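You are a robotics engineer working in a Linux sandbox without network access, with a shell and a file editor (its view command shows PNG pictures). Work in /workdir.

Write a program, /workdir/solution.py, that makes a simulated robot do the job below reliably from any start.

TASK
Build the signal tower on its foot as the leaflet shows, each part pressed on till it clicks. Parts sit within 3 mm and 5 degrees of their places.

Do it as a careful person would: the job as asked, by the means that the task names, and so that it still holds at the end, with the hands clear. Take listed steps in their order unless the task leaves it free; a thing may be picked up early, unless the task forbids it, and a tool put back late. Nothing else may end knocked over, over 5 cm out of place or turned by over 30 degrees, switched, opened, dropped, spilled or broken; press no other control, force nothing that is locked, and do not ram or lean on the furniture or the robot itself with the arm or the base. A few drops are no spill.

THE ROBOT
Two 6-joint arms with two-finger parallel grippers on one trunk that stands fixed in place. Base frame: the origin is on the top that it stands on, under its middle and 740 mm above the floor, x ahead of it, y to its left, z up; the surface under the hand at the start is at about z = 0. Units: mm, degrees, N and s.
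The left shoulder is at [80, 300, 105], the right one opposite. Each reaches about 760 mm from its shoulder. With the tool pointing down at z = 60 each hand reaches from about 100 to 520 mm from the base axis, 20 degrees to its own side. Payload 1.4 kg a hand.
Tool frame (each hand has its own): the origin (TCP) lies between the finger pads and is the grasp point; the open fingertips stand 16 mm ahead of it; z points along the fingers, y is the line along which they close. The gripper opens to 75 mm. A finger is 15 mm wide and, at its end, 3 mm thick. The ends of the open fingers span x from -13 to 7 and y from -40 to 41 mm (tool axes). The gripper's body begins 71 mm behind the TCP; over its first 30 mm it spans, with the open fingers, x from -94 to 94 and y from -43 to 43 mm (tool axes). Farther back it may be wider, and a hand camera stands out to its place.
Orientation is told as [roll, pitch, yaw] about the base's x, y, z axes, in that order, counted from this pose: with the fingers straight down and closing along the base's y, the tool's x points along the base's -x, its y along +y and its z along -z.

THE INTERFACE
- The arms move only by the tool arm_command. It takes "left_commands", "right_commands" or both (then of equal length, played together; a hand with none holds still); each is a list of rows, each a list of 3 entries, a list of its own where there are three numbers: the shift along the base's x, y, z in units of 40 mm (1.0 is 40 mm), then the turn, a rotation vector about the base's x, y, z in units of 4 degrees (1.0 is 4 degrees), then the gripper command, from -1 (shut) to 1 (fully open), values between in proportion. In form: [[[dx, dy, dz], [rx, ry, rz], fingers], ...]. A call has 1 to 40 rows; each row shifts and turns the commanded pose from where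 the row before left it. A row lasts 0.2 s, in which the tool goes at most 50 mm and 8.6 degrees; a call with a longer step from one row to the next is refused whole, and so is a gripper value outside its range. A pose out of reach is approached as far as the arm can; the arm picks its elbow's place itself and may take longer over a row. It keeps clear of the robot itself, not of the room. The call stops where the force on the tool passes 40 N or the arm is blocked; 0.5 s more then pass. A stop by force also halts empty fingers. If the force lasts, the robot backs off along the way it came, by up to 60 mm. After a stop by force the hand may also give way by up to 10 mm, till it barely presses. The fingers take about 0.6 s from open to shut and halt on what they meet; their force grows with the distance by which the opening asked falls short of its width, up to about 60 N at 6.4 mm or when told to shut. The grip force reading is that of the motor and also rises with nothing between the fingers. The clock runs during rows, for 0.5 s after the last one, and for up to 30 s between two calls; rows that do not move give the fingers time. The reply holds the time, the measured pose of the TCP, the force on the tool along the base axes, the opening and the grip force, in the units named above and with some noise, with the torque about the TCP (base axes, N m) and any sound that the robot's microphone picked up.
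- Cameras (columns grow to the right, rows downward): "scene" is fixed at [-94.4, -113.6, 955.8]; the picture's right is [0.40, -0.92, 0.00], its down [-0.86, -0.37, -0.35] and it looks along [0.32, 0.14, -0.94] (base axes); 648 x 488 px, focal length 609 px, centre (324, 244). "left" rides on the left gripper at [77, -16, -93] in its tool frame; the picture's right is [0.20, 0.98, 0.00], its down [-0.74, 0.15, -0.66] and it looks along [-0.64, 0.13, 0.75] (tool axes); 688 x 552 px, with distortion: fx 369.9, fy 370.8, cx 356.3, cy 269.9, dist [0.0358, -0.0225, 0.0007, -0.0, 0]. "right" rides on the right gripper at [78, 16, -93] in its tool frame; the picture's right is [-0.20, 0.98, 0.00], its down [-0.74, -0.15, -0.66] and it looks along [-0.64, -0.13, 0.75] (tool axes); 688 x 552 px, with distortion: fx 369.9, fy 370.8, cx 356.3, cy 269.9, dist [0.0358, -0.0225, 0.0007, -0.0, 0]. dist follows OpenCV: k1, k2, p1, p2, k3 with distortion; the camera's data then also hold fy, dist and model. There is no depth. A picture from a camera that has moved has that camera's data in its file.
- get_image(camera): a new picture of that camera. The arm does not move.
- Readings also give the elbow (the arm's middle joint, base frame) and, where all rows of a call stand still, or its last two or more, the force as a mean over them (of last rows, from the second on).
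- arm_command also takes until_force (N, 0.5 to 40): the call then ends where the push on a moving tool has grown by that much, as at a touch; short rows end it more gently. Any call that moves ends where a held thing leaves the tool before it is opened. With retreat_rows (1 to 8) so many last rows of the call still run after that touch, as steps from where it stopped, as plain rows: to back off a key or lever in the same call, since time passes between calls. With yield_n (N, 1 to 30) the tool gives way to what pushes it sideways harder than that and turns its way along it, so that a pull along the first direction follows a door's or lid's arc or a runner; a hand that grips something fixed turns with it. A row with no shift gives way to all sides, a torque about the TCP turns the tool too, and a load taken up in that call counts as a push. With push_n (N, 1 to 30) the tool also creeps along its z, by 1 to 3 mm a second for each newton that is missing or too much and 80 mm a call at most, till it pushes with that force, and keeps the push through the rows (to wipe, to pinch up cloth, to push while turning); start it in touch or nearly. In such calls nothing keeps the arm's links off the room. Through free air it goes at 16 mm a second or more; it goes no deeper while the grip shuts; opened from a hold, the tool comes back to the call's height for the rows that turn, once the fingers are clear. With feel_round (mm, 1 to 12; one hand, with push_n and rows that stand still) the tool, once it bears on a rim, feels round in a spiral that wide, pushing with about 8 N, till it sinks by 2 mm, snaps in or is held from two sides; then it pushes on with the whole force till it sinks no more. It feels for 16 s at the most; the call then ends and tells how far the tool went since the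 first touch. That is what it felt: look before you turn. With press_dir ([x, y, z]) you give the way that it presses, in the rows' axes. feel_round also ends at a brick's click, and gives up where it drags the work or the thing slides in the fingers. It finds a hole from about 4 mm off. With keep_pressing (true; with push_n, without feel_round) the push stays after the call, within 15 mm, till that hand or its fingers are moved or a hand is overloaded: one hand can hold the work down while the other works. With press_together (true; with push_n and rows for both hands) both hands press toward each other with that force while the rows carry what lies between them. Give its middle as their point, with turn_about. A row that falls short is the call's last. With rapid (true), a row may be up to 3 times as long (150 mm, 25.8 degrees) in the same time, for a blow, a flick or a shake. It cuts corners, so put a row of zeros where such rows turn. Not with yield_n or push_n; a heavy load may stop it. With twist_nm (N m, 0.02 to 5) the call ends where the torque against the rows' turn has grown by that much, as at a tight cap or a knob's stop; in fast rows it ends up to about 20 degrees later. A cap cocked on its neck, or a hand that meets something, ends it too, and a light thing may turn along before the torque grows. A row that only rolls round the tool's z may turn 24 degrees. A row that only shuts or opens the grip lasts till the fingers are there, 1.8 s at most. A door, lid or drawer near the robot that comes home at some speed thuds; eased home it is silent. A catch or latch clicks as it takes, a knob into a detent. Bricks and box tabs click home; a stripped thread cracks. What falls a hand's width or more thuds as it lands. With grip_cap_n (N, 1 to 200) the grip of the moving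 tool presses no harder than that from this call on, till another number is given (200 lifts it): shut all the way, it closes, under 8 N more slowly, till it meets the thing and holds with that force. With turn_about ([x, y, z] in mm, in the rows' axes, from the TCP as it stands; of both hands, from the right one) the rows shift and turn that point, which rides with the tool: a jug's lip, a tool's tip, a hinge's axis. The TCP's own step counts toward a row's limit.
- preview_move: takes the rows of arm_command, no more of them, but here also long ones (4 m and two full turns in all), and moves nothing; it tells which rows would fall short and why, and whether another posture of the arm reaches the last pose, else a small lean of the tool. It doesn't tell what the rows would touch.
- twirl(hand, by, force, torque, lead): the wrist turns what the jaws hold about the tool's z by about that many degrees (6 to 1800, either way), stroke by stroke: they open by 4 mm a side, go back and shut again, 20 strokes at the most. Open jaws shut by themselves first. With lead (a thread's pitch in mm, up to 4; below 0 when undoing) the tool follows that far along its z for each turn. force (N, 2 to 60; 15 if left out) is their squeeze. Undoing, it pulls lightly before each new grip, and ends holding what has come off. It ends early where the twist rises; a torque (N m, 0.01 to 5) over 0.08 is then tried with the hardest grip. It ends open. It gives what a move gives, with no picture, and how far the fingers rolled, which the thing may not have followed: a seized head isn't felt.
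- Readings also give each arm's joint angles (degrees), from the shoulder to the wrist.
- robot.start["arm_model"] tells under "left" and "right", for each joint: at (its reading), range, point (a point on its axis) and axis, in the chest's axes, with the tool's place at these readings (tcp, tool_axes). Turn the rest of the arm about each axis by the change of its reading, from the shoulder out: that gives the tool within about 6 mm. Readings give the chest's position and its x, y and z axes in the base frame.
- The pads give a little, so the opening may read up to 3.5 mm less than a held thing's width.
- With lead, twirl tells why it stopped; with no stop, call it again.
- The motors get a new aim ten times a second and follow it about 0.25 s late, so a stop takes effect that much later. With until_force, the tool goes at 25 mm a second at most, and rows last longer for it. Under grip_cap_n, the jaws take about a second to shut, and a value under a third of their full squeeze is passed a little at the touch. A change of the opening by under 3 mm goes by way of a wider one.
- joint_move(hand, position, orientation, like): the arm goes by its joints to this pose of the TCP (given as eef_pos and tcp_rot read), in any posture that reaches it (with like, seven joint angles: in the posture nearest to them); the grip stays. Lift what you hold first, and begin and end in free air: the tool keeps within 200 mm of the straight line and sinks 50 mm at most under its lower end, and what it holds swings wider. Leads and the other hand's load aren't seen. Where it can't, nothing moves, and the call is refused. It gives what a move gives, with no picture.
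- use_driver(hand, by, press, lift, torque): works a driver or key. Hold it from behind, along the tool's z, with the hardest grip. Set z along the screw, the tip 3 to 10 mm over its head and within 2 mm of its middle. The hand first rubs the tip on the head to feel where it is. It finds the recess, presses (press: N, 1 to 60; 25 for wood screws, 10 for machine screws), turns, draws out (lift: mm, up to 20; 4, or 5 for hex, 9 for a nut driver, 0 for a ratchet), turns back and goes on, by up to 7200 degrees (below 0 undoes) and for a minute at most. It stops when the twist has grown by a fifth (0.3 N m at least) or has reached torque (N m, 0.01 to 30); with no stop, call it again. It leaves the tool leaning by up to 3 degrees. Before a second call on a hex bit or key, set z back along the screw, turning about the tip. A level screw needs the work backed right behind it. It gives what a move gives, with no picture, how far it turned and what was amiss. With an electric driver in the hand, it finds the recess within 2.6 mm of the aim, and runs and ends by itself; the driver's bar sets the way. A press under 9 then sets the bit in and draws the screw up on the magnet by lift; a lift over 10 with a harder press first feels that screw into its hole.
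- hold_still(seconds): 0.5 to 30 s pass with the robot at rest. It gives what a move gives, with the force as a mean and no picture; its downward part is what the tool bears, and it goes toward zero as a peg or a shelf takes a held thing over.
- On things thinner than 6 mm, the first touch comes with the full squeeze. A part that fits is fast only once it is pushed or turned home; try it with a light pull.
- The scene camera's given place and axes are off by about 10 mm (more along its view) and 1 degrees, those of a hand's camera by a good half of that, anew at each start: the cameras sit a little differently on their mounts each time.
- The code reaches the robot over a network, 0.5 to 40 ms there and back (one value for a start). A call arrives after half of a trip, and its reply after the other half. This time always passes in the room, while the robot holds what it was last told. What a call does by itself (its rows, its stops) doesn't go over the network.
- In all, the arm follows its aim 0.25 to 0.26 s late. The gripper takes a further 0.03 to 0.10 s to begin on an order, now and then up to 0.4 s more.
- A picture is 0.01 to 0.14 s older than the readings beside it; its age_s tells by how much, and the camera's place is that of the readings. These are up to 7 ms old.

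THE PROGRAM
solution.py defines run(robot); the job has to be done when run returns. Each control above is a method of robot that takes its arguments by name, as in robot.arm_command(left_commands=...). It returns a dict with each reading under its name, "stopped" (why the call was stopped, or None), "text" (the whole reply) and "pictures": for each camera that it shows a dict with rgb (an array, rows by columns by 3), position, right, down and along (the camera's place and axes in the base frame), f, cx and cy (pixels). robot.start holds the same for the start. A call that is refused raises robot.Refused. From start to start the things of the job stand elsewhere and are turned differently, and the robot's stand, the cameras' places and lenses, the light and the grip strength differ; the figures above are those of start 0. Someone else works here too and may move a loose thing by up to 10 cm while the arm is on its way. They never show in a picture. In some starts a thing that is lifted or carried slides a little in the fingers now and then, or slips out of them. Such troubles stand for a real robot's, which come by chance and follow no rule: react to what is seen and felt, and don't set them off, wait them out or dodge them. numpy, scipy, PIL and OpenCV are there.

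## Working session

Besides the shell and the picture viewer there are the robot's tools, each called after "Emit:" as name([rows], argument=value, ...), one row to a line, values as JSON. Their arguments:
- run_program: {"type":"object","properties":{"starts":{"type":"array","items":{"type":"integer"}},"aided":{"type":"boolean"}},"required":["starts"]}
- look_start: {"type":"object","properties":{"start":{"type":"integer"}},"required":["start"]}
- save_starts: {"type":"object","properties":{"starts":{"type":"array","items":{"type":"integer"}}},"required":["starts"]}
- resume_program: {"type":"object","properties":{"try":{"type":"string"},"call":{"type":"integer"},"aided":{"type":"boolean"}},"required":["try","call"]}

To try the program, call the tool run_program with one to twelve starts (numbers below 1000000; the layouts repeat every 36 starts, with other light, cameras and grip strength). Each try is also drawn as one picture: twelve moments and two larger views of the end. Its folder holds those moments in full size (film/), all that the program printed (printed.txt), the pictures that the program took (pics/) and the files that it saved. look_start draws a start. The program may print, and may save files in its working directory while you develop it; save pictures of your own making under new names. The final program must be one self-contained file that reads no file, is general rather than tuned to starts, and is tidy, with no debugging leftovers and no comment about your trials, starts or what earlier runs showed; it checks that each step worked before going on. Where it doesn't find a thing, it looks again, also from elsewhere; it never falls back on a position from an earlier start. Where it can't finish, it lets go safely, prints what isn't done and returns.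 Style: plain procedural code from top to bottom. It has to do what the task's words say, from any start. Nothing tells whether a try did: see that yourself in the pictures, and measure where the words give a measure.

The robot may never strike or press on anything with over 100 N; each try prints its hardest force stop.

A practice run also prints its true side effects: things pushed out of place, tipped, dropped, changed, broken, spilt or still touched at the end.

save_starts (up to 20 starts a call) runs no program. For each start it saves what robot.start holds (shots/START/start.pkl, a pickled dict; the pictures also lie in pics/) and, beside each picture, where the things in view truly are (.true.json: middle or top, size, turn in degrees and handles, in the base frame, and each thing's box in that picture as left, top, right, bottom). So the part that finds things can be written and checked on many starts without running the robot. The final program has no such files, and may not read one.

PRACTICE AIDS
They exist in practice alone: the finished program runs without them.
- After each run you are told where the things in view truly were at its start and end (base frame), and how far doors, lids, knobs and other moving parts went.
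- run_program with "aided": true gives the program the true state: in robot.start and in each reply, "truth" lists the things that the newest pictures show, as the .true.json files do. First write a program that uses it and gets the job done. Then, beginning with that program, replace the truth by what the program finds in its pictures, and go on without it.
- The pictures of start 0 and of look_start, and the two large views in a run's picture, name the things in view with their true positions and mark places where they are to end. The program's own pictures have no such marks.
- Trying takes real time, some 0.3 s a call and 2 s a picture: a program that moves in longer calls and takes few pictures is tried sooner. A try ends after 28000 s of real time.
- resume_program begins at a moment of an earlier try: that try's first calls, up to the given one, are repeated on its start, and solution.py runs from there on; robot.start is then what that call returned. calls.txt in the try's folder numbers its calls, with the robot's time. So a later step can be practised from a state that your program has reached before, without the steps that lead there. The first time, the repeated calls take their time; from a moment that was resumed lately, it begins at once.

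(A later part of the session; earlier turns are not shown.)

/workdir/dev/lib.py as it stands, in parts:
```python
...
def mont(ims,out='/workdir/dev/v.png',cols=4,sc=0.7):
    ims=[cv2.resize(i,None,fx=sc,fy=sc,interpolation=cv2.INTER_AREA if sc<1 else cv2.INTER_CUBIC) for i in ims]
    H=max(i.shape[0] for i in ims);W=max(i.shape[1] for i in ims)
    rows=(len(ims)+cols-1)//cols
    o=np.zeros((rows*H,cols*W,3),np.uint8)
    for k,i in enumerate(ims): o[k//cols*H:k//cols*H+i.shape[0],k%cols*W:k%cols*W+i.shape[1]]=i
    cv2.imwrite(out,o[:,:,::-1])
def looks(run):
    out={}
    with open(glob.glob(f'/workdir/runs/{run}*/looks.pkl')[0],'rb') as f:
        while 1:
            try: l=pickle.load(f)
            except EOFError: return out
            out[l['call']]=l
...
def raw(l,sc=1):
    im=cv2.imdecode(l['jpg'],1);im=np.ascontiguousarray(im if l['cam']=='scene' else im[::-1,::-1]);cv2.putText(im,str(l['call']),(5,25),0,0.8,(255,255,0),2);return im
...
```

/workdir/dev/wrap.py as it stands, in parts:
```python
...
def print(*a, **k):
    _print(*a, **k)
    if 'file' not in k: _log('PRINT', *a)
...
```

Emit:
run_program(starts=[433,434,435,437,438,439,440,441,442,443,456,466])

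```text
start 433: the program ran to its end; ended at 445 s after 405 calls; force stops 0; side effects: none; picture: runs/079_start433/film.png
truly, at the start (base frame, mm): black terminal base middle [217.0, 301.0, 15.0], turned 153.0 degrees; green lamp unit middle [173.0, -179.0, 19.0], turned 8.0 degrees; green lens middle [344.0, 182.0, 19.0], turned -38.0 degrees; yellow lamp unit middle [169.0, 36.0, 19.0], turned -56.0 degrees; yellow lens middle [392.0, -154.0, 19.0], turned -39.0 degrees; red lamp unit middle [307.0, -113.0, 19.0], turned 62.0 degrees; red lens middle [274.0, 72.0, 19.0], turned 35.0 degrees; grey buzzer middle [437.0, -256.0, 14.0], turned -50.0 degrees; white top cap middle [85.0, 126.0, 9.0], turned -93.0 degrees; orange finger pin middle [320.0, 405.0, 24.0], turned -90.0 degrees; orange finger pin middle [320.0, 445.0, 24.0], turned -90.0 degrees; leaflet middle [554.0, 26.0, 133.0], turned -88.0 degrees; leaflet middle [549.0, 670.0, 133.0], turned -90.0 degrees
truly, at the end (base frame, mm): black terminal base middle [280.0, -30.0, 41.0], turned 55.0 degrees; green lamp unit middle [280.0, -30.0, 69.0], turned 57.0 degrees; green lens middle [280.0, -30.0, 81.0], turned -72.0 degrees; yellow lamp unit middle [280.0, -30.0, 113.0], turned -62.0 degrees; yellow lens middle [280.0, -30.0, 125.0], turned -13.0 degrees; red lamp unit middle [280.0, -30.0, 158.0], turned 57.0 degrees; red lens middle [280.0, -30.0, 169.0], turned 56.0 degrees; grey buzzer middle [280.0, -30.0, 196.0], turned -21.0 degrees; white top cap middle [280.0, -30.0, 213.0], turned -175.0 degrees; orange finger pin middle [320.0, 405.0, 24.0], turned -90.0 degrees; orange finger pin middle [320.0, 445.0, 24.0], turned -90.0 degrees; brass air fitting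 middle [225.0, 462.0, 20.0], turned -90.0 degrees; brass air fitting middle [225.0, 508.0, 20.0], turned -90.0 degrees; leaflet middle [549.0, 670.0, 133.0], turned -90.0 degrees; leaflet middle [554.0, 26.0, 133.0], turned -88.0 degrees
[382] heard: pop
the tower is built
END built 9 snaps 10 pops 1 calls 405 pics 112 real 1006 cpu 77

start 434: the program ran to its end; ended at 423 s after 368 calls; force stops 0; side effects: none; picture: runs/079_start434/film.png
truly, at the start (base frame, mm): black terminal base middle [123.0, 161.0, 15.0], turned -147.0 degrees; green lens middle [340.0, 26.0, 19.0], turned -176.0 degrees; yellow lamp unit middle [115.0, -82.0, 19.0], turned -106.0 degrees; yellow lens middle [198.0, -213.0, 19.0], turned -122.0 degrees; red lamp unit middle [394.0, -81.0, 19.0], turned -146.0 degrees; red lens middle [351.0, -343.0, 19.0], turned 104.0 degrees; grey buzzer middle [322.0, -213.0, 14.0], turned -160.0 degrees; white top cap middle [350.0, 144.0, 9.0], turned -154.0 degrees; orange finger pin middle [320.0, 305.0, 24.0], turned -90.0 degrees; orange finger pin middle [320.0, 345.0, 24.0], turned -90.0 degrees; orange finger pin middle [320.0, 385.0, 24.0], turned -90.0 degrees; orange finger pin middle [320.0, 425.0, 24.0], turned -90.0 degrees; leaflet middle [579.0, -86.0, 133.0], turned -94.0 degrees; leaflet middle [549.0, 570.0, 133.0], turned -90.0 degrees
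truly, at the end (base frame, mm): black terminal base middle [280.0, -130.0, 41.0], turned 121.0 degrees; green lamp unit middle [280.0, -130.0, 69.0], turned 62.0 degrees; green lens middle [280.0, -130.0, 81.0], turned 170.0 degrees; yellow lamp unit middle [280.0, -130.0, 113.0], turned 169.0 degrees; yellow lens middle [280.0, -130.0, 125.0], turned -86.0 degrees; red lamp unit middle [280.0, -130.0, 158.0], turned -97.0 degrees; red lens middle [280.0, -130.0, 169.0], turned 151.0 degrees; grey buzzer middle [280.0, -130.0, 196.0], turned 143.0 degrees; white top cap middle [280.0, -130.0, 213.0], turned -175.0 degrees; brass air fitting middle [225.0, 362.0, 20.0], turned -90.0 degrees; orange finger pin middle [320.0, 345.0, 24.0], turned -90.0 degrees; orange finger pin middle [320.0, 305.0, 24.0], turned -90.0 degrees; leaflet middle [549.0, 570.0, 133.0], turned -90.0 degrees; leaflet middle [579.0, -86.0, 133.0], turned -94.0 degrees; blue gripper unit middle [231.0, 735.0, 25.0], turned -82.0 degrees; red clamp bar middle [320.0, 740.0, 6.0], turned -95.0 degrees
the yellow lens is not where it was
the tower is built
END built 9 snaps 9 pops 0 calls 368 pics 116 real 986 cpu 81

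start 435: the program ran to its end; ended at 451 s after 432 calls; force stops 0; side effects: none; picture: runs/079_start435/film.png
truly, at the start (base frame, mm): black terminal base middle [389.0, 149.0, 15.0], turned 121.0 degrees; green lamp unit middle [371.0, -104.0, 19.0], turned 16.0 degrees; green lens middle [121.0, -110.0, 19.0], turned -22.0 degrees; yellow lamp unit middle [195.0, 292.0, 19.0], turned 63.0 degrees; yellow lens middle [119.0, 6.0, 19.0], turned 40.0 degrees; red lamp unit middle [264.0, 35.0, 19.0], turned 42.0 degrees; red lens middle [319.0, -339.0, 19.0], turned 146.0 degrees; grey buzzer middle [331.0, -229.0, 14.0], turned 131.0 degrees; white top cap middle [204.0, 151.0, 9.0], turned 51.0 degrees; orange finger pin middle [320.0, 355.0, 24.0], turned -90.0 degrees; orange finger pin middle [320.0, 395.0, 24.0], turned -90.0 degrees; orange finger pin middle [320.0, 435.0, 24.0], turned -90.0 degrees; brass air fitting middle [225.0, 458.0, 20.0], turned -90.0 degrees; leaflet middle [575.0, -94.0, 133.0], turned -84.0 degrees; leaflet middle [549.0, 620.0, 133.0], turned -90.0 degrees
truly, at the end (base frame, mm): black terminal base middle [280.0, -80.0, 41.0], turned 85.0 degrees; green lamp unit middle [280.0, -80.0, 69.0], turned 29.0 degrees; green lens middle [280.0, -80.0, 81.0], turned 14.0 degrees; yellow lamp unit middle [280.0, -80.0, 113.0], turned -44.0 degrees; yellow lens middle [280.0, -80.0, 125.0], turned 132.0 degrees; red lamp unit middle [280.0, -80.0, 158.0], turned 28.0 degrees; red lens middle [280.0, -80.0, 169.0], turned -159.0 degrees; grey buzzer middle [280.0, -80.0, 196.0], turned 162.0 degrees; white top cap middle [280.0, -80.0, 213.0], turned -3.0 degrees; orange finger pin middle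 [320.0, 355.0, 24.0], turned -90.0 degrees; orange finger pin middle [320.0, 395.0, 24.0], turned -90.0 degrees; orange finger pin middle [320.0, 435.0, 24.0], turned -90.0 degrees; brass air fitting middle [225.0, 458.0, 20.0], turned -90.0 degrees; leaflet middle [575.0, -94.0, 133.0], turned -84.0 degrees; leaflet middle [549.0, 620.0, 133.0], turned -90.0 degrees
[355] heard: thud stopped in row 9 (right hand): the held thing left the tool; the commanded pose is now the measured one
the white cap slipped out of the fingers
the tower is built
END built 9 snaps 9 pops 0 calls 432 pics 128 real 1026 cpu 83

start 437: the program ran to its end; ended at 407 s after 359 calls; force stops 0; side effects: none; picture: runs/079_start437/film.png
truly, at the start (base frame, mm): black terminal base middle [376.0, -176.0, 15.0], turned -172.0 degrees; green lamp unit middle [102.0, -157.0, 19.0], turned 6.0 degrees; green lens middle [258.0, 295.0, 19.0], turned 142.0 degrees; yellow lamp unit middle [227.0, 145.0, 19.0], turned 137.0 degrees; yellow lens middle [392.0, -90.0, 19.0], turned -20.0 degrees; red lamp unit middle [175.0, -20.0, 19.0], turned 148.0 degrees; red lens middle [179.0, -105.0, 19.0], turned -8.0 degrees; grey buzzer middle [234.0, -201.0, 14.0], turned -61.0 degrees; white top cap middle [420.0, 128.0, 9.0], turned -48.0 degrees; orange finger pin middle [320.0, 405.0, 24.0], turned -90.0 degrees; orange finger pin middle [320.0, 445.0, 24.0], turned -90.0 degrees; leaflet middle [587.0, -67.0, 133.0], turned -92.0 degrees; leaflet middle [549.0, 670.0, 133.0], turned -90.0 degrees
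truly, at the end (base frame, mm): black terminal base middle [280.0, -30.0, 41.0], turned -171.0 degrees; green lamp unit middle [280.0, -30.0, 69.0], turned 64.0 degrees; green lens middle [280.0, -30.0, 81.0], turned 55.0 degrees; yellow lamp unit middle [280.0, -30.0, 113.0], turned 107.0 degrees; yellow lens middle [280.0, -30.0, 125.0], turned 0.0 degrees; red lamp unit middle [280.0, -30.0, 158.0], turned 147.0 degrees; red lens middle [280.0, -30.0, 169.0], turned 15.0 degrees; grey buzzer middle [280.0, -30.0, 196.0], turned 6.0 degrees; white top cap middle [280.0, -30.0, 213.0], turned -79.0 degrees; orange finger pin middle [320.0, 405.0, 24.0], turned -90.0 degrees; orange finger pin middle [320.0, 445.0, 24.0], turned -90.0 degrees; brass air fitting middle [225.0, 508.0, 20.0], turned -90.0 degrees; leaflet middle [587.0, -67.0, 133.0], turned -92.0 degrees; leaflet middle [549.0, 670.0, 133.0], turned -90.0 degrees
the tower is built
END built 9 snaps 9 pops 0 calls 359 pics 107 real 938 cpu 71

start 438: the program ran to its end; ended at 938 s after 819 calls; force stops 0; side effects: none; picture: runs/079_start438/film.png
truly, at the start (base frame, mm): black terminal base middle [367.0, 41.0, 15.0], turned 36.0 degrees; green lamp unit middle [313.0, -193.0, 19.0], turned -72.0 degrees; green lens middle [246.0, 60.0, 19.0], turned 9.0 degrees; yellow lamp unit middle [315.0, 161.0, 19.0], turned 117.0 degrees; yellow lens middle [239.0, -276.0, 19.0], turned 159.0 degrees; red lamp unit middle [390.0, -64.0, 19.0], turned 102.0 degrees; red lens middle [146.0, -176.0, 19.0], turned 25.0 degrees; grey buzzer middle [433.0, -329.0, 14.0], turned 9.0 degrees; white top cap middle [179.0, 181.0, 9.0], turned 164.0 degrees; orange finger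 pin middle [320.0, 355.0, 24.0], turned -90.0 degrees; orange finger pin middle [320.0, 395.0, 24.0], turned -90.0 degrees; orange finger pin middle [320.0, 435.0, 24.0], turned -90.0 degrees; orange finger pin middle [320.0, 475.0, 24.0], turned -90.0 degrees; brass air fitting middle [225.0, 412.0, 20.0], turned -90.0 degrees; brass air fitting middle [225.0, 458.0, 20.0], turned -90.0 degrees; leaflet middle [585.0, -92.0, 133.0], turned -91.0 degrees
truly, at the end (base frame, mm): black terminal base middle [280.0, -80.0, 41.0], turned 16.0 degrees; green lamp unit middle [280.0, -80.0, 69.0], turned -49.0 degrees; green lens middle [280.0, -80.0, 81.0], turned -8.0 degrees; yellow lamp unit middle [280.0, -80.0, 113.0], turned 84.0 degrees; yellow lens middle [280.0, -80.0, 125.0], turned -118.0 degrees; red lamp unit middle [280.0, -80.0, 158.0], turned 172.0 degrees; red lens middle [280.0, -80.0, 169.0], turned 90.0 degrees; grey buzzer middle [280.0, -80.0, 196.0], turned 59.0 degrees; white top cap middle [278.0, -79.0, 218.0], turned 174.0 degrees; brass air fitting middle [225.0, 412.0, 20.0], turned -90.0 degrees; brass air fitting middle [225.0, 458.0, 20.0], turned -90.0 degrees; orange finger pin middle [320.0, 475.0, 24.0], turned -90.0 degrees; leaflet middle [585.0, -92.0, 133.0], turned -91.0 degrees; leaflet middle [549.0, 620.0, 133.0], turned -90.0 degrees
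[314] heard: thud stopped in row 10 (right hand): the held thing left the tool; the commanded pose is now the measured one
the white cap slipped out of the fingers
[334] heard: pop
something holds the right hand back
something holds the right hand back
something holds the right hand back
something holds the right hand back
something holds the right hand back
something holds the right hand back
something holds the right hand back
something holds the right hand back
[418] right hand out of reach, approached as far as the arm can: row 6 (row 6: joint 4 at its end (1 is at the shoulder); short by 8.0 mm and 0.0 degrees)
something holds the right hand back
[426] right hand out of reach, approached as far as the arm can: row 6 (row 6: joint 4 at its end (1 is at the shoulder); short by 7.0 mm and 0.0 degrees)
something holds the left hand back
something holds the left hand back
something holds the left hand back
something holds the left hand back
[567] left hand out of reach, approached as far as the arm can: row 5 (row 5: joint 4 at its end (1 is at the shoulder); short by 4.0 mm and 0.0 degrees)
something holds the left hand back
[592] left hand out of reach, approached as far as the arm can: row 6 (row 6: joint 4 at its end (1 is at the shoulder); short by 5.0 mm and 0.0 degrees)
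something holds the left hand back
the white cap does not show between the fingers
something holds the left hand back
something holds the left hand back
the white cap does not show between the fingers
the white cap has not stayed on the tower
the white cap does not show upright anywhere
not done: the white cap is not on the tower; 1 of the joints did not click
END built 8 snaps 8 pops 1 calls 819 pics 214 real 2140 cpu 148

start 439: the program ran to its end; ended at 436 s after 392 calls; force stops 0; side effects: none; picture: runs/079_start439/film.png
truly, at the start (base frame, mm): black terminal base middle [182.0, -24.0, 15.0], turned 170.0 degrees; green lamp unit middle [179.0, -210.0, 19.0], turned -167.0 degrees; green lens middle [7.0, 102.0, 19.0], turned -110.0 degrees; yellow lamp unit middle [388.0, 259.0, 19.0], turned -105.0 degrees; yellow lens middle [436.0, 160.0, 19.0], turned -133.0 degrees; red lamp unit middle [256.0, 84.0, 19.0], turned 141.0 degrees; red lens middle [98.0, -111.0, 19.0], turned -124.0 degrees; grey buzzer middle [289.0, -166.0, 14.0], turned 104.0 degrees; white top cap middle [273.0, 233.0, 9.0], turned -174.0 degrees; orange finger pin middle [320.0, 405.0, 24.0], turned -90.0 degrees; orange finger pin middle [320.0, 445.0, 24.0], turned -90.0 degrees; leaflet middle [481.0, -120.0, 133.0], turned -97.0 degrees; brass air fitting middle [225.0, 508.0, 20.0], turned -90.0 degrees; leaflet middle [549.0, 670.0, 133.0], turned -90.0 degrees
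truly, at the end (base frame, mm): black terminal base middle [280.0, -30.0, 41.0], turned -174.0 degrees; green lamp unit middle [280.0, -30.0, 69.0], turned -110.0 degrees; green lens middle [280.0, -30.0, 81.0], turned -75.0 degrees; yellow lamp unit middle [280.0, -30.0, 113.0], turned -149.0 degrees; yellow lens middle [280.0, -30.0, 125.0], turned -125.0 degrees; red lamp unit middle [280.0, -30.0, 158.0], turned 133.0 degrees; red lens middle [280.0, -30.0, 169.0], turned 164.0 degrees; grey buzzer middle [280.0, -30.0, 196.0], turned 122.0 degrees; white top cap middle [280.0, -30.0, 213.0], turned 134.0 degrees; orange finger pin middle [320.0, 405.0, 24.0], turned -90.0 degrees; orange finger pin middle [320.0, 445.0, 24.0], turned -90.0 degrees; orange finger pin middle [320.0, 485.0, 24.0], turned -90.0 degrees; brass air fitting middle [225.0, 508.0, 20.0], turned -90.0 degrees; leaflet middle [481.0, -120.0, 133.0], turned -97.0 degrees; leaflet middle [549.0, 670.0, 133.0], turned -90.0 degrees
[339] heard: pop
the tower is built
END built 9 snaps 10 pops 1 calls 392 pics 112 real 970 cpu 77

start 440: the program ran to its end; ended at 382 s after 354 calls; force stops 0; side effects: none; picture: runs/079_start440/film.png
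truly, at the start (base frame, mm): black terminal base middle [222.0, -343.0, 15.0], turned 71.0 degrees; green lamp unit middle [312.0, -338.0, 19.0], turned -49.0 degrees; green lens middle [361.0, -233.0, 19.0], turned 45.0 degrees; yellow lamp unit middle [324.0, 144.0, 19.0], turned 11.0 degrees; yellow lens middle [234.0, -22.0, 19.0], turned -116.0 degrees; red lamp unit middle [391.0, -141.0, 19.0], turned -128.0 degrees; red lens middle [135.0, -125.0, 19.0], turned 106.0 degrees; grey buzzer middle [245.0, -253.0, 14.0], turned 178.0 degrees; white top cap middle [379.0, 14.0, 9.0], turned -39.0 degrees; orange finger pin middle [320.0, 305.0, 24.0], turned -90.0 degrees; orange finger pin middle [320.0, 345.0, 24.0], turned -90.0 degrees; orange finger pin middle [320.0, 385.0, 24.0], turned -90.0 degrees; orange finger pin middle [320.0, 425.0, 24.0], turned -90.0 degrees; leaflet middle [581.0, -104.0, 133.0], turned -93.0 degrees; leaflet middle [549.0, 570.0, 133.0], turned -90.0 degrees
truly, at the end (base frame, mm): black terminal base middle [280.0, -130.0, 41.0], turned 63.0 degrees; green lamp unit middle [280.0, -130.0, 69.0], turned -4.0 degrees; green lens middle [280.0, -130.0, 81.0], turned 70.0 degrees; yellow lamp unit middle [280.0, -130.0, 113.0], turned -21.0 degrees; yellow lens middle [280.0, -130.0, 125.0], turned -118.0 degrees; red lamp unit middle [280.0, -130.0, 158.0], turned -57.0 degrees; red lens middle [280.0, -130.0, 169.0], turned 107.0 degrees; grey buzzer middle [280.0, -130.0, 196.0], turned 155.0 degrees; white top cap middle [280.0, -130.0, 213.0], turned -31.0 degrees; brass air fitting middle [225.0, 362.0, 20.0], turned -90.0 degrees; orange finger pin middle [320.0, 385.0, 24.0], turned -90.0 degrees; orange finger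 pin middle [320.0, 345.0, 24.0], turned -90.0 degrees; orange finger pin middle [320.0, 425.0, 24.0], turned -90.0 degrees; orange finger pin middle [320.0, 305.0, 24.0], turned -90.0 degrees; leaflet middle [549.0, 570.0, 133.0], turned -90.0 degrees; leaflet middle [581.0, -104.0, 133.0], turned -93.0 degrees
the black base is not where it was
the tower is built
END built 9 snaps 9 pops 0 calls 354 pics 109 real 902 cpu 70

start 441: the program ran to its end; ended at 471 s after 443 calls; force stops 0; side effects: none; picture: runs/079_start441/film.png
truly, at the start (base frame, mm): black terminal base middle [149.0, 4.0, 15.0], turned 36.0 degrees; green lamp unit middle [293.0, 50.0, 19.0], turned -110.0 degrees; green lens middle [399.0, 150.0, 19.0], turned -166.0 degrees; yellow lamp unit middle [263.0, 209.0, 19.0], turned 149.0 degrees; yellow lens middle [255.0, -479.0, 19.0], turned 158.0 degrees; red lamp unit middle [262.0, -237.0, 19.0], turned 29.0 degrees; red lens middle [318.0, -329.0, 19.0], turned 131.0 degrees; grey buzzer middle [146.0, -209.0, 14.0], turned -79.0 degrees; white top cap middle [202.0, 99.0, 9.0], turned 148.0 degrees; orange finger pin middle [320.0, 305.0, 24.0], turned -90.0 degrees; orange finger pin middle [320.0, 345.0, 24.0], turned -90.0 degrees; orange finger pin middle [320.0, 385.0, 24.0], turned -90.0 degrees; orange finger pin middle [320.0, 425.0, 24.0], turned -90.0 degrees; leaflet middle [567.0, -177.0, 133.0], turned -93.0 degrees; leaflet middle [549.0, 570.0, 133.0], turned -90.0 degrees
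truly, at the end (base frame, mm): black terminal base middle [280.0, -130.0, 41.0], turned -15.0 degrees; green lamp unit middle [280.0, -130.0, 69.0], turned -129.0 degrees; green lens middle [280.0, -130.0, 81.0], turned 165.0 degrees; yellow lamp unit middle [280.0, -130.0, 113.0], turned 118.0 degrees; yellow lens middle [280.0, -130.0, 125.0], turned -122.0 degrees; red lamp unit middle [280.0, -130.0, 158.0], turned 4.0 degrees; red lens middle [280.0, -130.0, 169.0], turned 175.0 degrees; grey buzzer middle [280.0, -130.0, 196.0], turned -73.0 degrees; white top cap middle [280.0, -130.0, 213.0], turned 116.0 degrees; brass air fitting middle [225.0, 362.0, 20.0], turned -90.0 degrees; orange finger pin middle [320.0, 345.0, 24.0], turned -90.0 degrees; orange finger pin middle [320.0, 305.0, 24.0], turned -90.0 degrees; leaflet middle [567.0, -177.0, 133.0], turned -93.0 degrees
the green lens did not sit right
the tower is built
END built 9 snaps 9 pops 0 calls 443 pics 134 real 1052 cpu 86

start 442: the program ran to its end; ended at 428 s after 407 calls; force stops 0; side effects: none; picture: runs/079_start442/film.png
truly, at the start (base frame, mm): black terminal base middle [237.0, -36.0, 15.0], turned -105.0 degrees; green lamp unit middle [135.0, -150.0, 19.0], turned 10.0 degrees; green lens middle [315.0, 173.0, 19.0], turned 61.0 degrees; yellow lamp unit middle [227.0, 50.0, 19.0], turned -130.0 degrees; yellow lens middle [369.0, -74.0, 19.0], turned -46.0 degrees; red lamp unit middle [170.0, 173.0, 19.0], turned -146.0 degrees; red lens middle [340.0, -226.0, 19.0], turned -14.0 degrees; grey buzzer middle [204.0, -260.0, 14.0], turned -27.0 degrees; white top cap middle [350.0, 70.0, 9.0], turned 30.0 degrees; orange finger pin middle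 [320.0, 305.0, 24.0], turned -90.0 degrees; orange finger pin middle [320.0, 345.0, 24.0], turned -90.0 degrees; orange finger pin middle [320.0, 385.0, 24.0], turned -90.0 degrees; orange finger pin middle [320.0, 425.0, 24.0], turned -90.0 degrees; leaflet middle [562.0, -196.0, 133.0], turned -82.0 degrees; brass air fitting middle [225.0, 362.0, 20.0], turned -90.0 degrees; leaflet middle [549.0, 570.0, 133.0], turned -90.0 degrees
truly, at the end (base frame, mm): black terminal base middle [280.0, -130.0, 41.0], turned -140.0 degrees; green lamp unit middle [280.0, -130.0, 69.0], turned 29.0 degrees; green lens middle [280.0, -130.0, 81.0], turned 25.0 degrees; yellow lamp unit middle [280.0, -130.0, 113.0], turned -157.0 degrees; yellow lens middle [280.0, -130.0, 125.0], turned 0.0 degrees; red lamp unit middle [280.0, -130.0, 158.0], turned 128.0 degrees; red lens middle [280.0, -130.0, 169.0], turned -68.0 degrees; grey buzzer middle [280.0, -130.0, 196.0], turned 26.0 degrees; white top cap middle [280.0, -130.0, 213.0], turned 15.0 degrees; brass air fitting middle [225.0, 362.0, 20.0], turned -90.0 degrees; brass air fitting middle [225.0, 408.0, 20.0], turned -90.0 degrees; orange finger pin middle [320.0, 385.0, 24.0], turned -90.0 degrees; orange finger pin middle [320.0, 345.0, 24.0], turned -90.0 degrees; orange finger pin middle [320.0, 425.0, 24.0], turned -90.0 degrees; orange finger pin middle [320.0, 305.0, 24.0], turned -90.0 degrees; leaflet middle [562.0, -196.0, 133.0], turned -82.0 degrees
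the tower is built
END built 9 snaps 9 pops 0 calls 407 pics 122 real 986 cpu 75

start 443: the program ran to its end; ended at 502 s after 441 calls; force stops 0; side effects: none; picture: runs/079_start443/film.png
truly, at the start (base frame, mm): black terminal base middle [302.0, 76.0, 15.0], turned -83.0 degrees; green lamp unit middle [230.0, -413.0, 19.0], turned 82.0 degrees; green lens middle [182.0, 146.0, 19.0], turned 12.0 degrees; yellow lamp unit middle [376.0, 112.0, 19.0], turned -179.0 degrees; yellow lens middle [293.0, -29.0, 19.0], turned -47.0 degrees; red lamp unit middle [188.0, -265.0, 19.0], turned -76.0 degrees; red lens middle [194.0, -20.0, 19.0], turned 84.0 degrees; grey buzzer middle [303.0, -262.0, 14.0], turned 101.0 degrees; white top cap middle [67.0, -82.0, 9.0], turned 59.0 degrees; orange finger pin middle [270.0, 305.0, 24.0], turned -90.0 degrees; leaflet middle [528.0, -74.0, 133.0], turned -89.0 degrees; brass air fitting middle [175.0, 408.0, 20.0], turned -90.0 degrees; leaflet middle [499.0, 570.0, 133.0], turned -90.0 degrees
truly, at the end (base frame, mm): black terminal base middle [230.0, -130.0, 41.0], turned -95.0 degrees; green lamp unit middle [230.0, -130.0, 69.0], turned 165.0 degrees; green lens middle [230.0, -130.0, 81.0], turned -17.0 degrees; yellow lamp unit middle [230.0, -130.0, 113.0], turned 129.0 degrees; yellow lens middle [230.0, -130.0, 125.0], turned -14.0 degrees; red lamp unit middle [230.0, -130.0, 158.0], turned -1.0 degrees; red lens middle [230.0, -130.0, 169.0], turned 85.0 degrees; grey buzzer middle [230.0, -130.0, 196.0], turned 136.0 degrees; white top cap middle [230.0, -130.0, 213.0], turned -32.0 degrees; orange finger pin middle [270.0, 385.0, 24.0], turned -90.0 degrees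; orange finger pin middle [270.0, 345.0, 24.0], turned -90.0 degrees; orange finger pin middle [270.0, 305.0, 24.0], turned -90.0 degrees; brass air fitting middle [175.0, 362.0, 20.0], turned -90.0 degrees; leaflet middle [499.0, 570.0, 133.0], turned -90.0 degrees; leaflet middle [528.0, -74.0, 133.0], turned -89.0 degrees
the green lamp is not where it was
[198] heard: snap, pop
the white cap has been moved
the tower is built
END built 9 snaps 10 pops 1 calls 441 pics 133 real 1107 cpu 96

start 456: the program ran to its end; ended at 514 s after 449 calls; force stops 0; side effects: none; picture: runs/079_start456/film.png
truly, at the start (base frame, mm): black terminal base middle [252.0, 230.0, 15.0], turned 3.0 degrees; green lamp unit middle [147.0, -86.0, 19.0], turned 48.0 degrees; green lens middle [352.0, 386.0, 19.0], turned 28.0 degrees; yellow lamp unit middle [153.0, 241.0, 19.0], turned 51.0 degrees; yellow lens middle [349.0, -132.0, 19.0], turned -138.0 degrees; red lamp unit middle [375.0, 293.0, 19.0], turned -11.0 degrees; red lens middle [224.0, -241.0, 19.0], turned 98.0 degrees; grey buzzer middle [269.0, -88.0, 14.0], turned 176.0 degrees; white top cap middle [153.0, 398.0, 9.0], turned 5.0 degrees; leaflet middle [560.0, 152.0, 133.0], turned -84.0 degrees; orange finger pin middle [320.0, 545.0, 24.0], turned -90.0 degrees; orange finger pin middle [320.0, 585.0, 24.0], turned -90.0 degrees; brass air fitting middle [225.0, 562.0, 20.0], turned -90.0 degrees; orange finger pin middle [320.0, 625.0, 24.0], turned -90.0 degrees; brass air fitting middle [225.0, 608.0, 20.0], turned -90.0 degrees
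truly, at the end (base frame, mm): black terminal base middle [280.0, 70.0, 41.0], turned -56.0 degrees; green lamp unit middle [280.0, 70.0, 69.0], turned 80.0 degrees; green lens middle [280.0, 70.0, 81.0], turned 0.0 degrees; yellow lamp unit middle [280.0, 70.0, 113.0], turned -56.0 degrees; yellow lens middle [280.0, 70.0, 125.0], turned -101.0 degrees; red lamp unit middle [280.0, 70.0, 158.0], turned -58.0 degrees; red lens middle [280.0, 70.0, 169.0], turned -149.0 degrees; grey buzzer middle [280.0, 70.0, 196.0], turned -173.0 degrees; white top cap middle [280.0, 70.0, 213.0], turned -66.0 degrees; brass air fitting middle [225.0, 608.0, 20.0], turned -90.0 degrees; orange finger pin middle [320.0, 625.0, 24.0], turned -90.0 degrees; leaflet middle [560.0, 152.0, 133.0], turned -84.0 degrees
the white cap has been moved
the yellow lamp is not where it was
[88] left hand out of reach, approached as far as the arm can: row 5 (row 5: joint 4 at its end (1 is at the shoulder); short by 8.0 mm and 0.0 degrees)
the green lens did not sit right
the red lens has been moved
the tower is built
END built 9 snaps 9 pops 0 calls 449 pics 136 real 1199 cpu 107

start 466: the program ran to its end; ended at 422 s after 379 calls; force stops 0; side effects: none; picture: runs/079_start466/film.png
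truly, at the start (base frame, mm): black terminal base middle [55.0, 475.0, 15.0], turned 61.0 degrees; green lamp unit middle [135.0, 17.0, 19.0], turned -35.0 degrees; green lens middle [203.0, 222.0, 19.0], turned -157.0 degrees; yellow lamp unit middle [174.0, 337.0, 19.0], turned -22.0 degrees; yellow lens middle [333.0, 36.0, 19.0], turned -2.0 degrees; red lamp unit middle [214.0, -62.0, 19.0], turned -78.0 degrees; red lens middle [167.0, -172.0, 19.0], turned 40.0 degrees; grey buzzer middle [353.0, 157.0, 14.0], turned 68.0 degrees; white top cap middle [348.0, 249.0, 9.0], turned -22.0 degrees; leaflet middle [526.0, 172.0, 133.0], turned -84.0 degrees; orange finger pin middle [270.0, 555.0, 24.0], turned -90.0 degrees; orange finger pin middle [270.0, 595.0, 24.0], turned -90.0 degrees; orange finger pin middle [270.0, 635.0, 24.0], turned -90.0 degrees; brass air fitting middle [175.0, 612.0, 20.0], turned -90.0 degrees; orange finger pin middle [270.0, 675.0, 24.0], turned -90.0 degrees; brass air fitting middle [175.0, 658.0, 20.0], turned -90.0 degrees
truly, at the end (base frame, mm): black terminal base middle [230.0, 120.0, 41.0], turned -109.0 degrees; green lamp unit middle [230.0, 120.0, 69.0], turned 8.0 degrees; green lens middle [230.0, 120.0, 81.0], turned -130.0 degrees; yellow lamp unit middle [230.0, 120.0, 113.0], turned -23.0 degrees; yellow lens middle [230.0, 120.0, 125.0], turned -47.0 degrees; red lamp unit middle [230.0, 120.0, 158.0], turned -57.0 degrees; red lens middle [230.0, 120.0, 169.0], turned 120.0 degrees; grey buzzer middle [230.0, 120.0, 196.0], turned 95.0 degrees; white top cap middle [230.0, 120.0, 213.0], turned -57.0 degrees; brass air fitting middle [175.0, 612.0, 20.0], turned -90.0 degrees; orange finger pin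 middle [270.0, 635.0, 24.0], turned -90.0 degrees; brass air fitting middle [175.0, 658.0, 20.0], turned -90.0 degrees; leaflet middle [526.0, 172.0, 133.0], turned -84.0 degrees; orange finger pin middle [270.0, 675.0, 24.0], turned -90.0 degrees
the black base has been moved
the tower is built
END built 9 snaps 9 pops 0 calls 379 pics 116 real 961 cpu 80
```

```bash
cd /workdir && W=190 dev/lg 079_start438 312 338 'PARK' ; python3 - <<'E'
exec(open('/workdir/dev/lib.py').read())
L=looks('079_start438');cs=[c for c in L if 314<c<345 and L[c]['cam']!='scene'];print(cs)
mont([raw(L[c]) for c in cs[:8]],cols=4,sc=0.62)
E
```

```text
[312]    mv r 5 [0.0,0.0,68.0] > [163.0,199.3,96.9] [-4.5,-40.9,109.3] F [-0.4,0.1,-1.6] g 48.5
[313]    pic right
[313]   locate (4, 2.0) share 0.82 6.4 d [0.3,0.1,0.4] tilt [-0.1,0.1]
[313]   held [1.2,-0.3,19.7] [-33.0,0.1]
[313] STEP built 8 snaps 8 pops 0
[313] MOUNT right 45.6
[313] TRAVEL right [280.1,-75.6,238.5] 45.6 35.2
[314]    mv r 14 [107.6,-267.2,171.3] > [251.8,79.4,230.8] [-4.0,-38.9,68.1] F [0.2,-0.4,0.9] g 0.0 heard: thud stopped in row 10 (right hand): the held thing left the tool; the commanded po
[314] PRINT [314] heard: thud stopped in row 10 (right hand): the held thing left the tool; the commanded pose is now the measured one
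[314] BACK_OFF the white cap slipped out of the fingers
[314] PRINT the white cap slipped out of the fingers
[315]    mv r 3 [0.0,0.0,0.0] > [251.4,80.5,230.3] [-4.1,-38.8,68.2] F [0.9,-0.9,0.3] g 74.9
[316]    mv r 6 [0.0,0.0,50.0] > [252.2,79.8,280.0] [-4.1,-39.1,68.2] F [-2.7,-4.1,-3.6] g 74.9
[316] STEP built 8 snaps 8 pops 0
[316] SEARCH ['white cap']
[317]    pic scene
[317] PICK right white cap 68.0 25
[317] TRAVEL right [229.4,118.4,68.0] 68.0 25
[318]    mv r 7 [-27.9,46.3,-180.7] > [224.7,126.7,100.0] [-3.8,-30.3,70.6] F [0.6,-2.2,0.1] g 74.9
[319]    pic right
[319]   locate (36, 6) share 0.94 7.9 d [-18.4,3.0,0.7] tilt [2.2,-0.4]
[319]   locate (16, 6) share 0.43 6.4 d [-0.6,-0.5,-17.0] tilt [3.6,3.7]
[319]   locate (16, 6) share 0.43 6.4 d [-0.6,-1.3,0.8] tilt [2.4,-1.1]
[319]   locate (16, 6) share 0.40 5.9 d [-1.1,-2.0,-18.6] tilt [2.1,0.3]
[319]   locate (16, 6) share 0.54 6.8 d [-0.8,-0.4,-14.7] tilt [3.8,3.4]
[319]   see_part white cap [214.2,120.8,0.0] err [2.0,-15.3,-16.4] bend [-0.7,5.2,1.0]
[320]    mv r 2 [-15.6,1.9,0.0] > [210.4,129.1,98.2] [-1.8,-30.1,69.2] F [1.9,4.0,0.9] g 74.9
[321]    mv r 3 [-1.3,-0.5,-39.8] > [207.4,127.0,60.4] [-1.3,-30.3,69.0] F [-0.5,-0.2,1.4] g 74.9
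[322]    pic right
[322]   locate (6, 2) share 0.74 6.0 d [-0.5,1.5,-0.2] tilt [0.3,0.1]
[322]   see_part white cap [213.9,122.3,0.0] err [2.0,-15.3,-16.2] bend [-0.5,5.0,0.9]
[323]    mv r 2 [1.4,3.1,-20.3] > [207.7,130.6,40.3] [-0.5,-30.1,69.0] F [0.2,-0.2,1.8] g 74.9
[324]    pic right
[324]   locate (6, 2) share 0.63 5.0 d [2.1,-0.4,-0.2] tilt [0.0,-0.1]
[324]   see_part white cap [216.0,121.9,0.0] err [2.0,-15.3,-16.1] bend [-0.4,5.1,0.9]
[324] GRASP right white cap [216.0,121.9,0.0] 3.8
[325]    mv r 1 [3.3,-1.0,-5.4] > [211.0,129.5,33.5] [-0.6,-29.8,68.7] F [-2.0,-4.2,-1.1] g 74.9
[326]    mv r 1 [-0.0,0.1,1.0] > [211.1,130.1,34.4] [-0.5,-30.0,68.7] F [-0.8,-1.6,-0.8] g 74.9
[327]    mv r 3 [0.0,0.0,0.0] > [210.9,130.3,34.5] [-0.6,-30.0,68.7] F [-0.1,0.1,-0.1] g 48.5
[328]    mv r 5 [0.0,0.0,68.0] > [211.9,131.4,100.7] [-0.6,-29.9,68.8] F [0.6,-0.5,-2.2] g 48.5
[329]    pic right
[329]   locate (4, 2.0) share 0.70 6.6 d [0.1,-0.0,0.4] tilt [0.5,-0.2]
[329]   held [0.6,-0.2,19.5] [-24.1,-0.2]
[329] STEP built 8 snaps 8 pops 0
[329] MOUNT right 45.6
[329] TRAVEL right [280.1,-75.6,238.5] 45.6 24.9
[330]    mv r 13 [60.5,-197.5,168.9] > [271.8,-68.7,272.2] [-0.8,-29.7,46.7] F [0.8,-0.6,-0.1] g 48.5
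[331]    pic right
[331]   locate (4, 2.0) share 0.66 6.3 d [0.2,0.0,-0.2] tilt [0.3,-0.0]
[331]   held [0.6,-0.4,19.7] [-24.3,-0.4]
[331]   locate (30, 6) share 0.74 11.5 d [-0.5,-0.6,-6.3] tilt [0.7,0.1]
[331]   tower err [1.8,-14.8,-9.9] bend [-0.0,4.5,0.7] off [-0.6,-2.6,40.2] tilt [-0.0,-0.1]
[332]    mv r 4 [0.6,2.6,-26.2] > [271.9,-65.5,245.3] [-0.8,-29.8,46.9] F [1.3,1.3,2.1] g 48.5
[333]    pic right
[333]   locate (4, 2.0) share 0.74 7.0 d [-0.4,-0.1,0.1] tilt [0.2,-0.1]
[333]   held [0.8,-0.2,19.5] [-24.4,-0.6]
[333]   locate (4, 1.5) share 0.81 10.2 d [-0.2,0.2,0.3] tilt [0.2,0.1]
[333]   tower err [1.9,-15.0,-10.2] bend [0.1,4.3,0.6] off [-0.7,0.4,13.1] tilt [-0.1,-0.4]
[334]    mv r 1 [0.7,-0.4,-5.6] > [273.8,-63.4,241.4] [-0.8,-31.0,46.9] F [0.4,1.6,6.7] g 48.5 heard: pop
[334] PRINT [334] heard: pop
[335]    mv r 2 [-0.8,-1.7,-1.2] > [274.1,-64.5,241.3] [-0.8,-31.0,46.8] F [0.7,0.9,5.6] g 48.5
[336]    mv r 2 [-1.0,-1.0,-1.1] > [274.2,-64.6,241.2] [-0.8,-31.7,46.7] F [0.0,0.6,9.2] g 48.5
[337]    mv r 2 [-1.1,-0.9,-1.1] > [273.3,-65.4,241.1] [-0.8,-31.7,46.7] F [-1.0,0.0,9.3] g 48.5
[338]    mv r 1 [-0.5,-0.3,-1.0] > [273.2,-64.9,241.1] [-0.7,-32.1,46.8] F [-0.1,-0.3,10.3] g 48.5
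[319, 322, 324, 329, 331, 333, 341, 344]
```

View /workdir/dev/v.png

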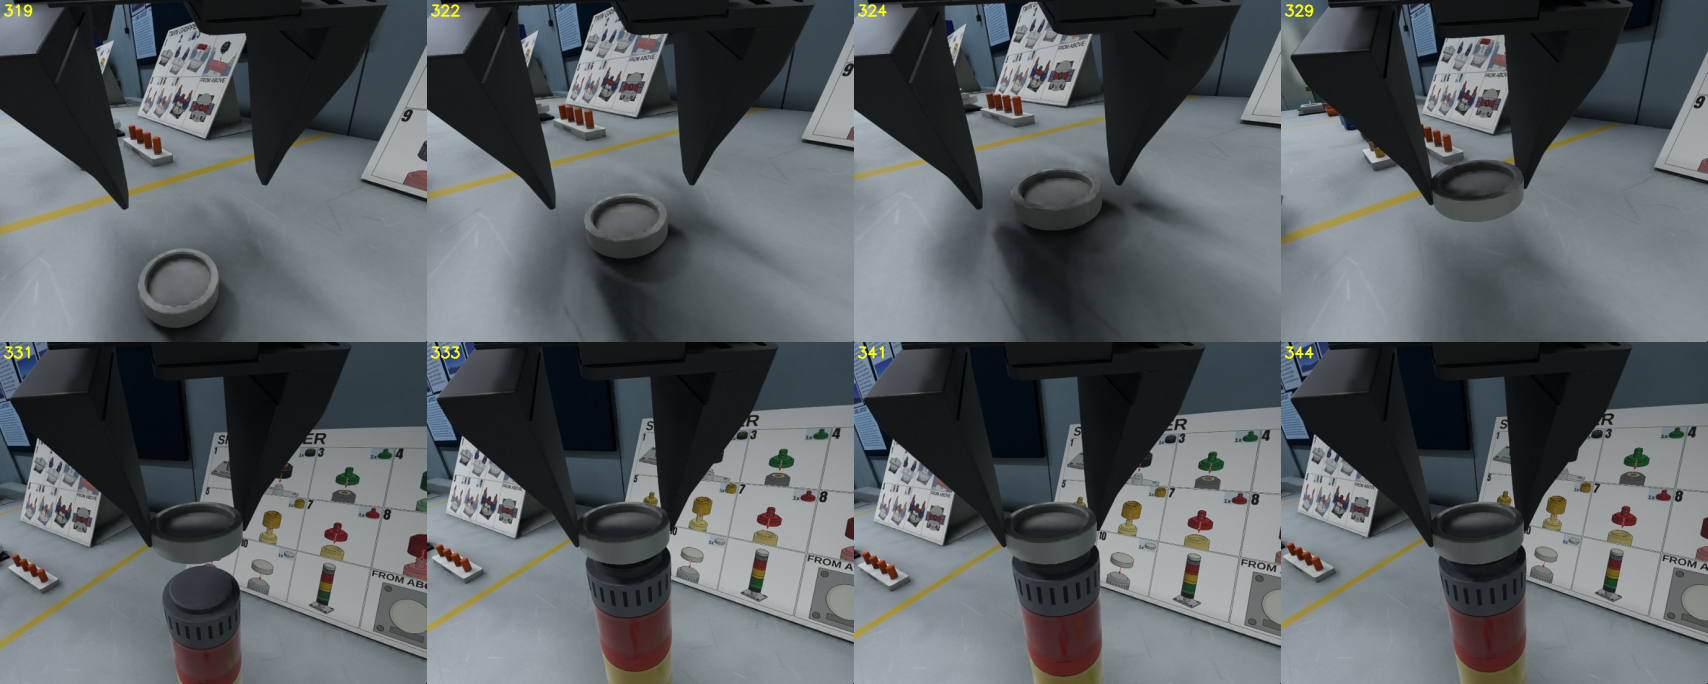

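```bash
cd /workdir && cat src/d_find.py; grep -l "slipped" runs/0*/printed.txt | while read f; do echo $f $(grep -h "slipped" $f | head -2); done
```

```text
# ---------------------------------------------------------------- finding the things

USUAL_EDGES = dict(base=0.65, lamp=0.48, lens=0.6, buzzer=0.45, cap=0.72)   # of a part in full view
HUES = dict(red=(2, -1, -1), yellow=(1.3, 0.7, -2), green=(-1.6, 1.9, -0.3))


def ring_maps(view, xs, ys):
    """For each kind, how well its main edges fit at each place of a grid on the table."""
    step = xs[1] - xs[0]
    dx, dy = np.meshgrid(*[np.arange(-16, 17) * step] * 2, indexing='ij')
    angle, maps = 2 * np.arctan2(dy, dx), {}

    def ring(r, z):
        if (r, z) not in maps:
            uv = project(view, np.stack(np.meshgrid(xs, ys, z, indexing='ij'), -1)[:, :, 0])
            gx, gy = np.gradient(cv2.GaussianBlur(sample(view['image'], uv), (0, 0), 0.6), axis=(0, 1))
            scale = in_sight(view, uv) / ((gx * gx + gy * gy).sum(2) + 0.03 ** 2)
            kernel = np.exp(-0.5 * ((np.hypot(dx, dy) - r) / 1.5) ** 2)
            fields = (gx * gx - gy * gy).sum(2) * scale, (2 * gx * gy).sum(2) * scale
            maps[r, z] = sum(cv2.filter2D(field, -1, kernel * wave(angle) / kernel.sum())
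                             for field, wave in zip(fields, (np.cos, np.sin)))
        return maps[r, z]

    return {kind: (ring(25, 0) + ring(25, KINDS[kind]['solids'][0][2]) + ring(20, top)) / 3
            for kind, top in (('base', 27), ('lamp', 15), ('lens', 35), ('cap', 15))}


def above(value, limit, width):
    """A soft test of value > limit, from 0 to 1."""
    return np.clip(0.5 + (value - limit) / (2 * width), 0, 1)


def judge(view, kind, p, sure=False):
    """How well the colours suit each part of this kind standing at p (sure: it is of this kind): name -> 0 to 1."""
    eye, top, height = view['p'] - p, KINDS[kind]['solids'][0][2], KINDS[kind]['height']

    def colours(*rings, near_side=False):
        P = np.vstack([circle(r, z)[:, :3] for r, z in rings])
        if near_side:
            P = P[unit(P[:, :2]) @ unit(eye[:2]) > 0.2]
        uv = project(view, P + p)
        return sample(view['image'], uv)[in_sight(view, uv)]

    table = colours((35, 0), (41, 0), near_side=True)
    skin = np.vstack([colours((22.5, top), (18, top + 4)), colours((25, top / 3), (25, top / 1.5), near_side=True)])
    middle, band = colours((3, height - 1)), colours((10, height - 1))
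    if min(len(table), len(skin), len(middle), len(band)) < 5:
        return {}
    table, skin, middle, band = (c - np.median(table, 0) for c in (table, skin, middle, band))
    light, middle_light, band_light = (np.median(c.mean(1)) for c in (skin, middle, band))
    if kind == 'base':
        return {'black base': above(-light, 0.3, 0.1) * above(0.25, np.ptp(np.median(skin, 0)), 0.08)
                * above(band_light - light, 0.2, 0.1)}
    if kind in ('buzzer', 'cap'):
        red, _, blue = np.median(band, 0)
        grey = above(0.16, np.ptp(np.median(band, 0)), 0.05) * above(0.14, np.median(np.abs(table)), 0.05)
        white = above(band_light + 2 * (red - blue), 0.11, 0.05)
        if kind == 'cap':
            return {'white cap': grey * white}
        return {'grey buzzer': grey * (1 - white) * above(0.03, light, 0.04) * above(band_light, -0.25, 0.08)}
    tint = np.median(skin[np.argsort(np.ptp(skin, axis=1))[-len(skin) // 3:]], 0)
    vivid = np.ptp(tint)
    filled = above(np.ptp(np.median(middle, 0)) / (vivid + 0.05), 0.45, 0.15) * above(middle_light - light, -0.1, 0.1)
    hue = max(HUES, key=lambda colour: unit(np.array(HUES[colour])) @ tint)
    if kind == 'lamp':
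        return {hue + ' lamp': max(sure, filled) * above(np.ptp(np.median(skin, 0)), 0.2, 0.08)}
    hollow = max(sure, (1 - filled) * above(-middle_light, 0.2, 0.1))
    glare = 0.8 * above(light, 0, 0.1) * above(0.2, vivid, 0.05)        # hides the colour of a lens
    return {colour + ' lens': hollow * max(glare, (colour == hue) * above(vivid, 0.12, 0.08)) for colour in HUES}


def find_parts(view, low, high):
    """The upright parts that a view shows between two corners of the table: name -> (score, place)."""
    xs, ys = np.arange(low[0], high[0], 2.0), np.arange(low[1], high[1], 2.0)
    grid = np.stack(np.meshgrid(xs, ys, 0, indexing='ij'), -1)[:, :, 0]
    maps = ring_maps(view, xs, ys)
    maps['buzzer'] = maps['base']
    peaks, readings, found = np.max(list(maps.values()), 0), [], {}
    for _ in range(16):
        if peaks.max() < 0.3:
            break
        distance = norm(grid - grid.reshape(-1, 3)[peaks.argmax()])
        peaks[distance < 48] = 0
        for kind, scores in maps.items():
            p = grid[distance < 30][scores[distance < 30].argmax()]
            p = refine(view, KINDS[kind], p, np.eye(3), (p, np.eye(3)), (10, 10, 1, 0.3, 0.3, 1), 3.0)['p']
            uv, normal = edge_pixels(view, outline(KINDS[kind], view['p'] - p, 2.0) + np.r_[p, 0, 0, 0])
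            reach = max(1, 0.7 * view['f'][0] / norm(p - view['p']))
            edges = edge_scores(view, view['image'], uv, normal, reach).mean() / USUAL_EDGES[kind]
            readings += [(suits * edges, name, p * [1, 1, 0]) for name, suits in judge(view, kind, p).items()]
    for score, name, p in sorted(readings, key=lambda reading: -reading[0]):
        if score > 0.55 and name not in found and all(norm(p - other) > 48 for _, other in found.values()):
            found[name] = score, p
    return found


def board_corners(board):
    """The corners of a leaflet's face; board is the middle of its front edge (x, y) and its yaw."""
    depth, half, height = BOARD
    face = np.array([(0, -half, 0), (0, half, 0), (depth, half, height), (depth, -half, height)])
    return face @ turn(board[2] * UP).T + [board[0], board[1], 0]


def find_board(view, y_low, y_high):
    """The best fit of a standing leaflet, by its edges and its warm paper: (score, board)."""
    shifts = np.array([(x, y, 0) for x in range(310, 560, 4) for y in range(y_low, y_high, 8)])
    best = (0, None)
    for yaw in range(-9, 10, 2):
        corners = board_corners((0, 0, yaw))
        E = polygon(corners, 24)
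        inward = np.cross(unit(np.cross(corners[1] - corners[0], corners[3] - corners[0])), E[:, 3:])
        inner, outer = (project(view, E[:, :3] + s * inward + shifts[:, None]) for s in (6, -6))
        step = sample(view['image'], inner) - sample(view['image'], outer)
        votes = np.clip((step[..., 0] - step[..., 2]) / 0.08, -1, 1) + np.clip(step.mean(2) / 0.15, -0.3, 0.5)
        scores = (votes * in_sight(view, inner) * in_sight(view, outer)).mean(1)
        if scores.max() > best[0]:
            best = scores.max(), (*shifts[scores.argmax(), :2], yaw)
    return best


def without_robot(view, hands, girth=0.6):
    """The view with the robot's fixed parts and these arms blanked out."""
    for x, y in [(0, 0)] + [arm_base(hand) for hand in HANDS]:
        view = masked(view, np.vstack([circle(36, z, 8, x, y)[:, :3] for z in (0, 90)]))
    for hand in hands:
        centres, radii = body(hand, joint_angles(hand)[None], S['reply'][hand + '_finger_gap'])
        for p, r in zip(centres[0], radii):
            depth = (p - view['p']) @ view['R'][2]
            if depth > 2 * r:
                radius = int(girth * r * view['f'][0] / depth)
                cv2.circle(view['mask'], project(view, p).astype(int).tolist(), radius, 1, -1)
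    return view


runs/042_start200/printed.txt the white cap slipped out of the fingers
runs/042_start202/printed.txt the white cap slipped out of the fingers
runs/053_start269/printed.txt the black base slipped out of the fingers
runs/061_start266/printed.txt the black base slipped out of the fingers
runs/062_start313/printed.txt the grey buzzer slipped out of the fingers
runs/079_start435/printed.txt the white cap slipped out of the fingers
runs/079_start438/printed.txt the white cap slipped out of the fingers
```

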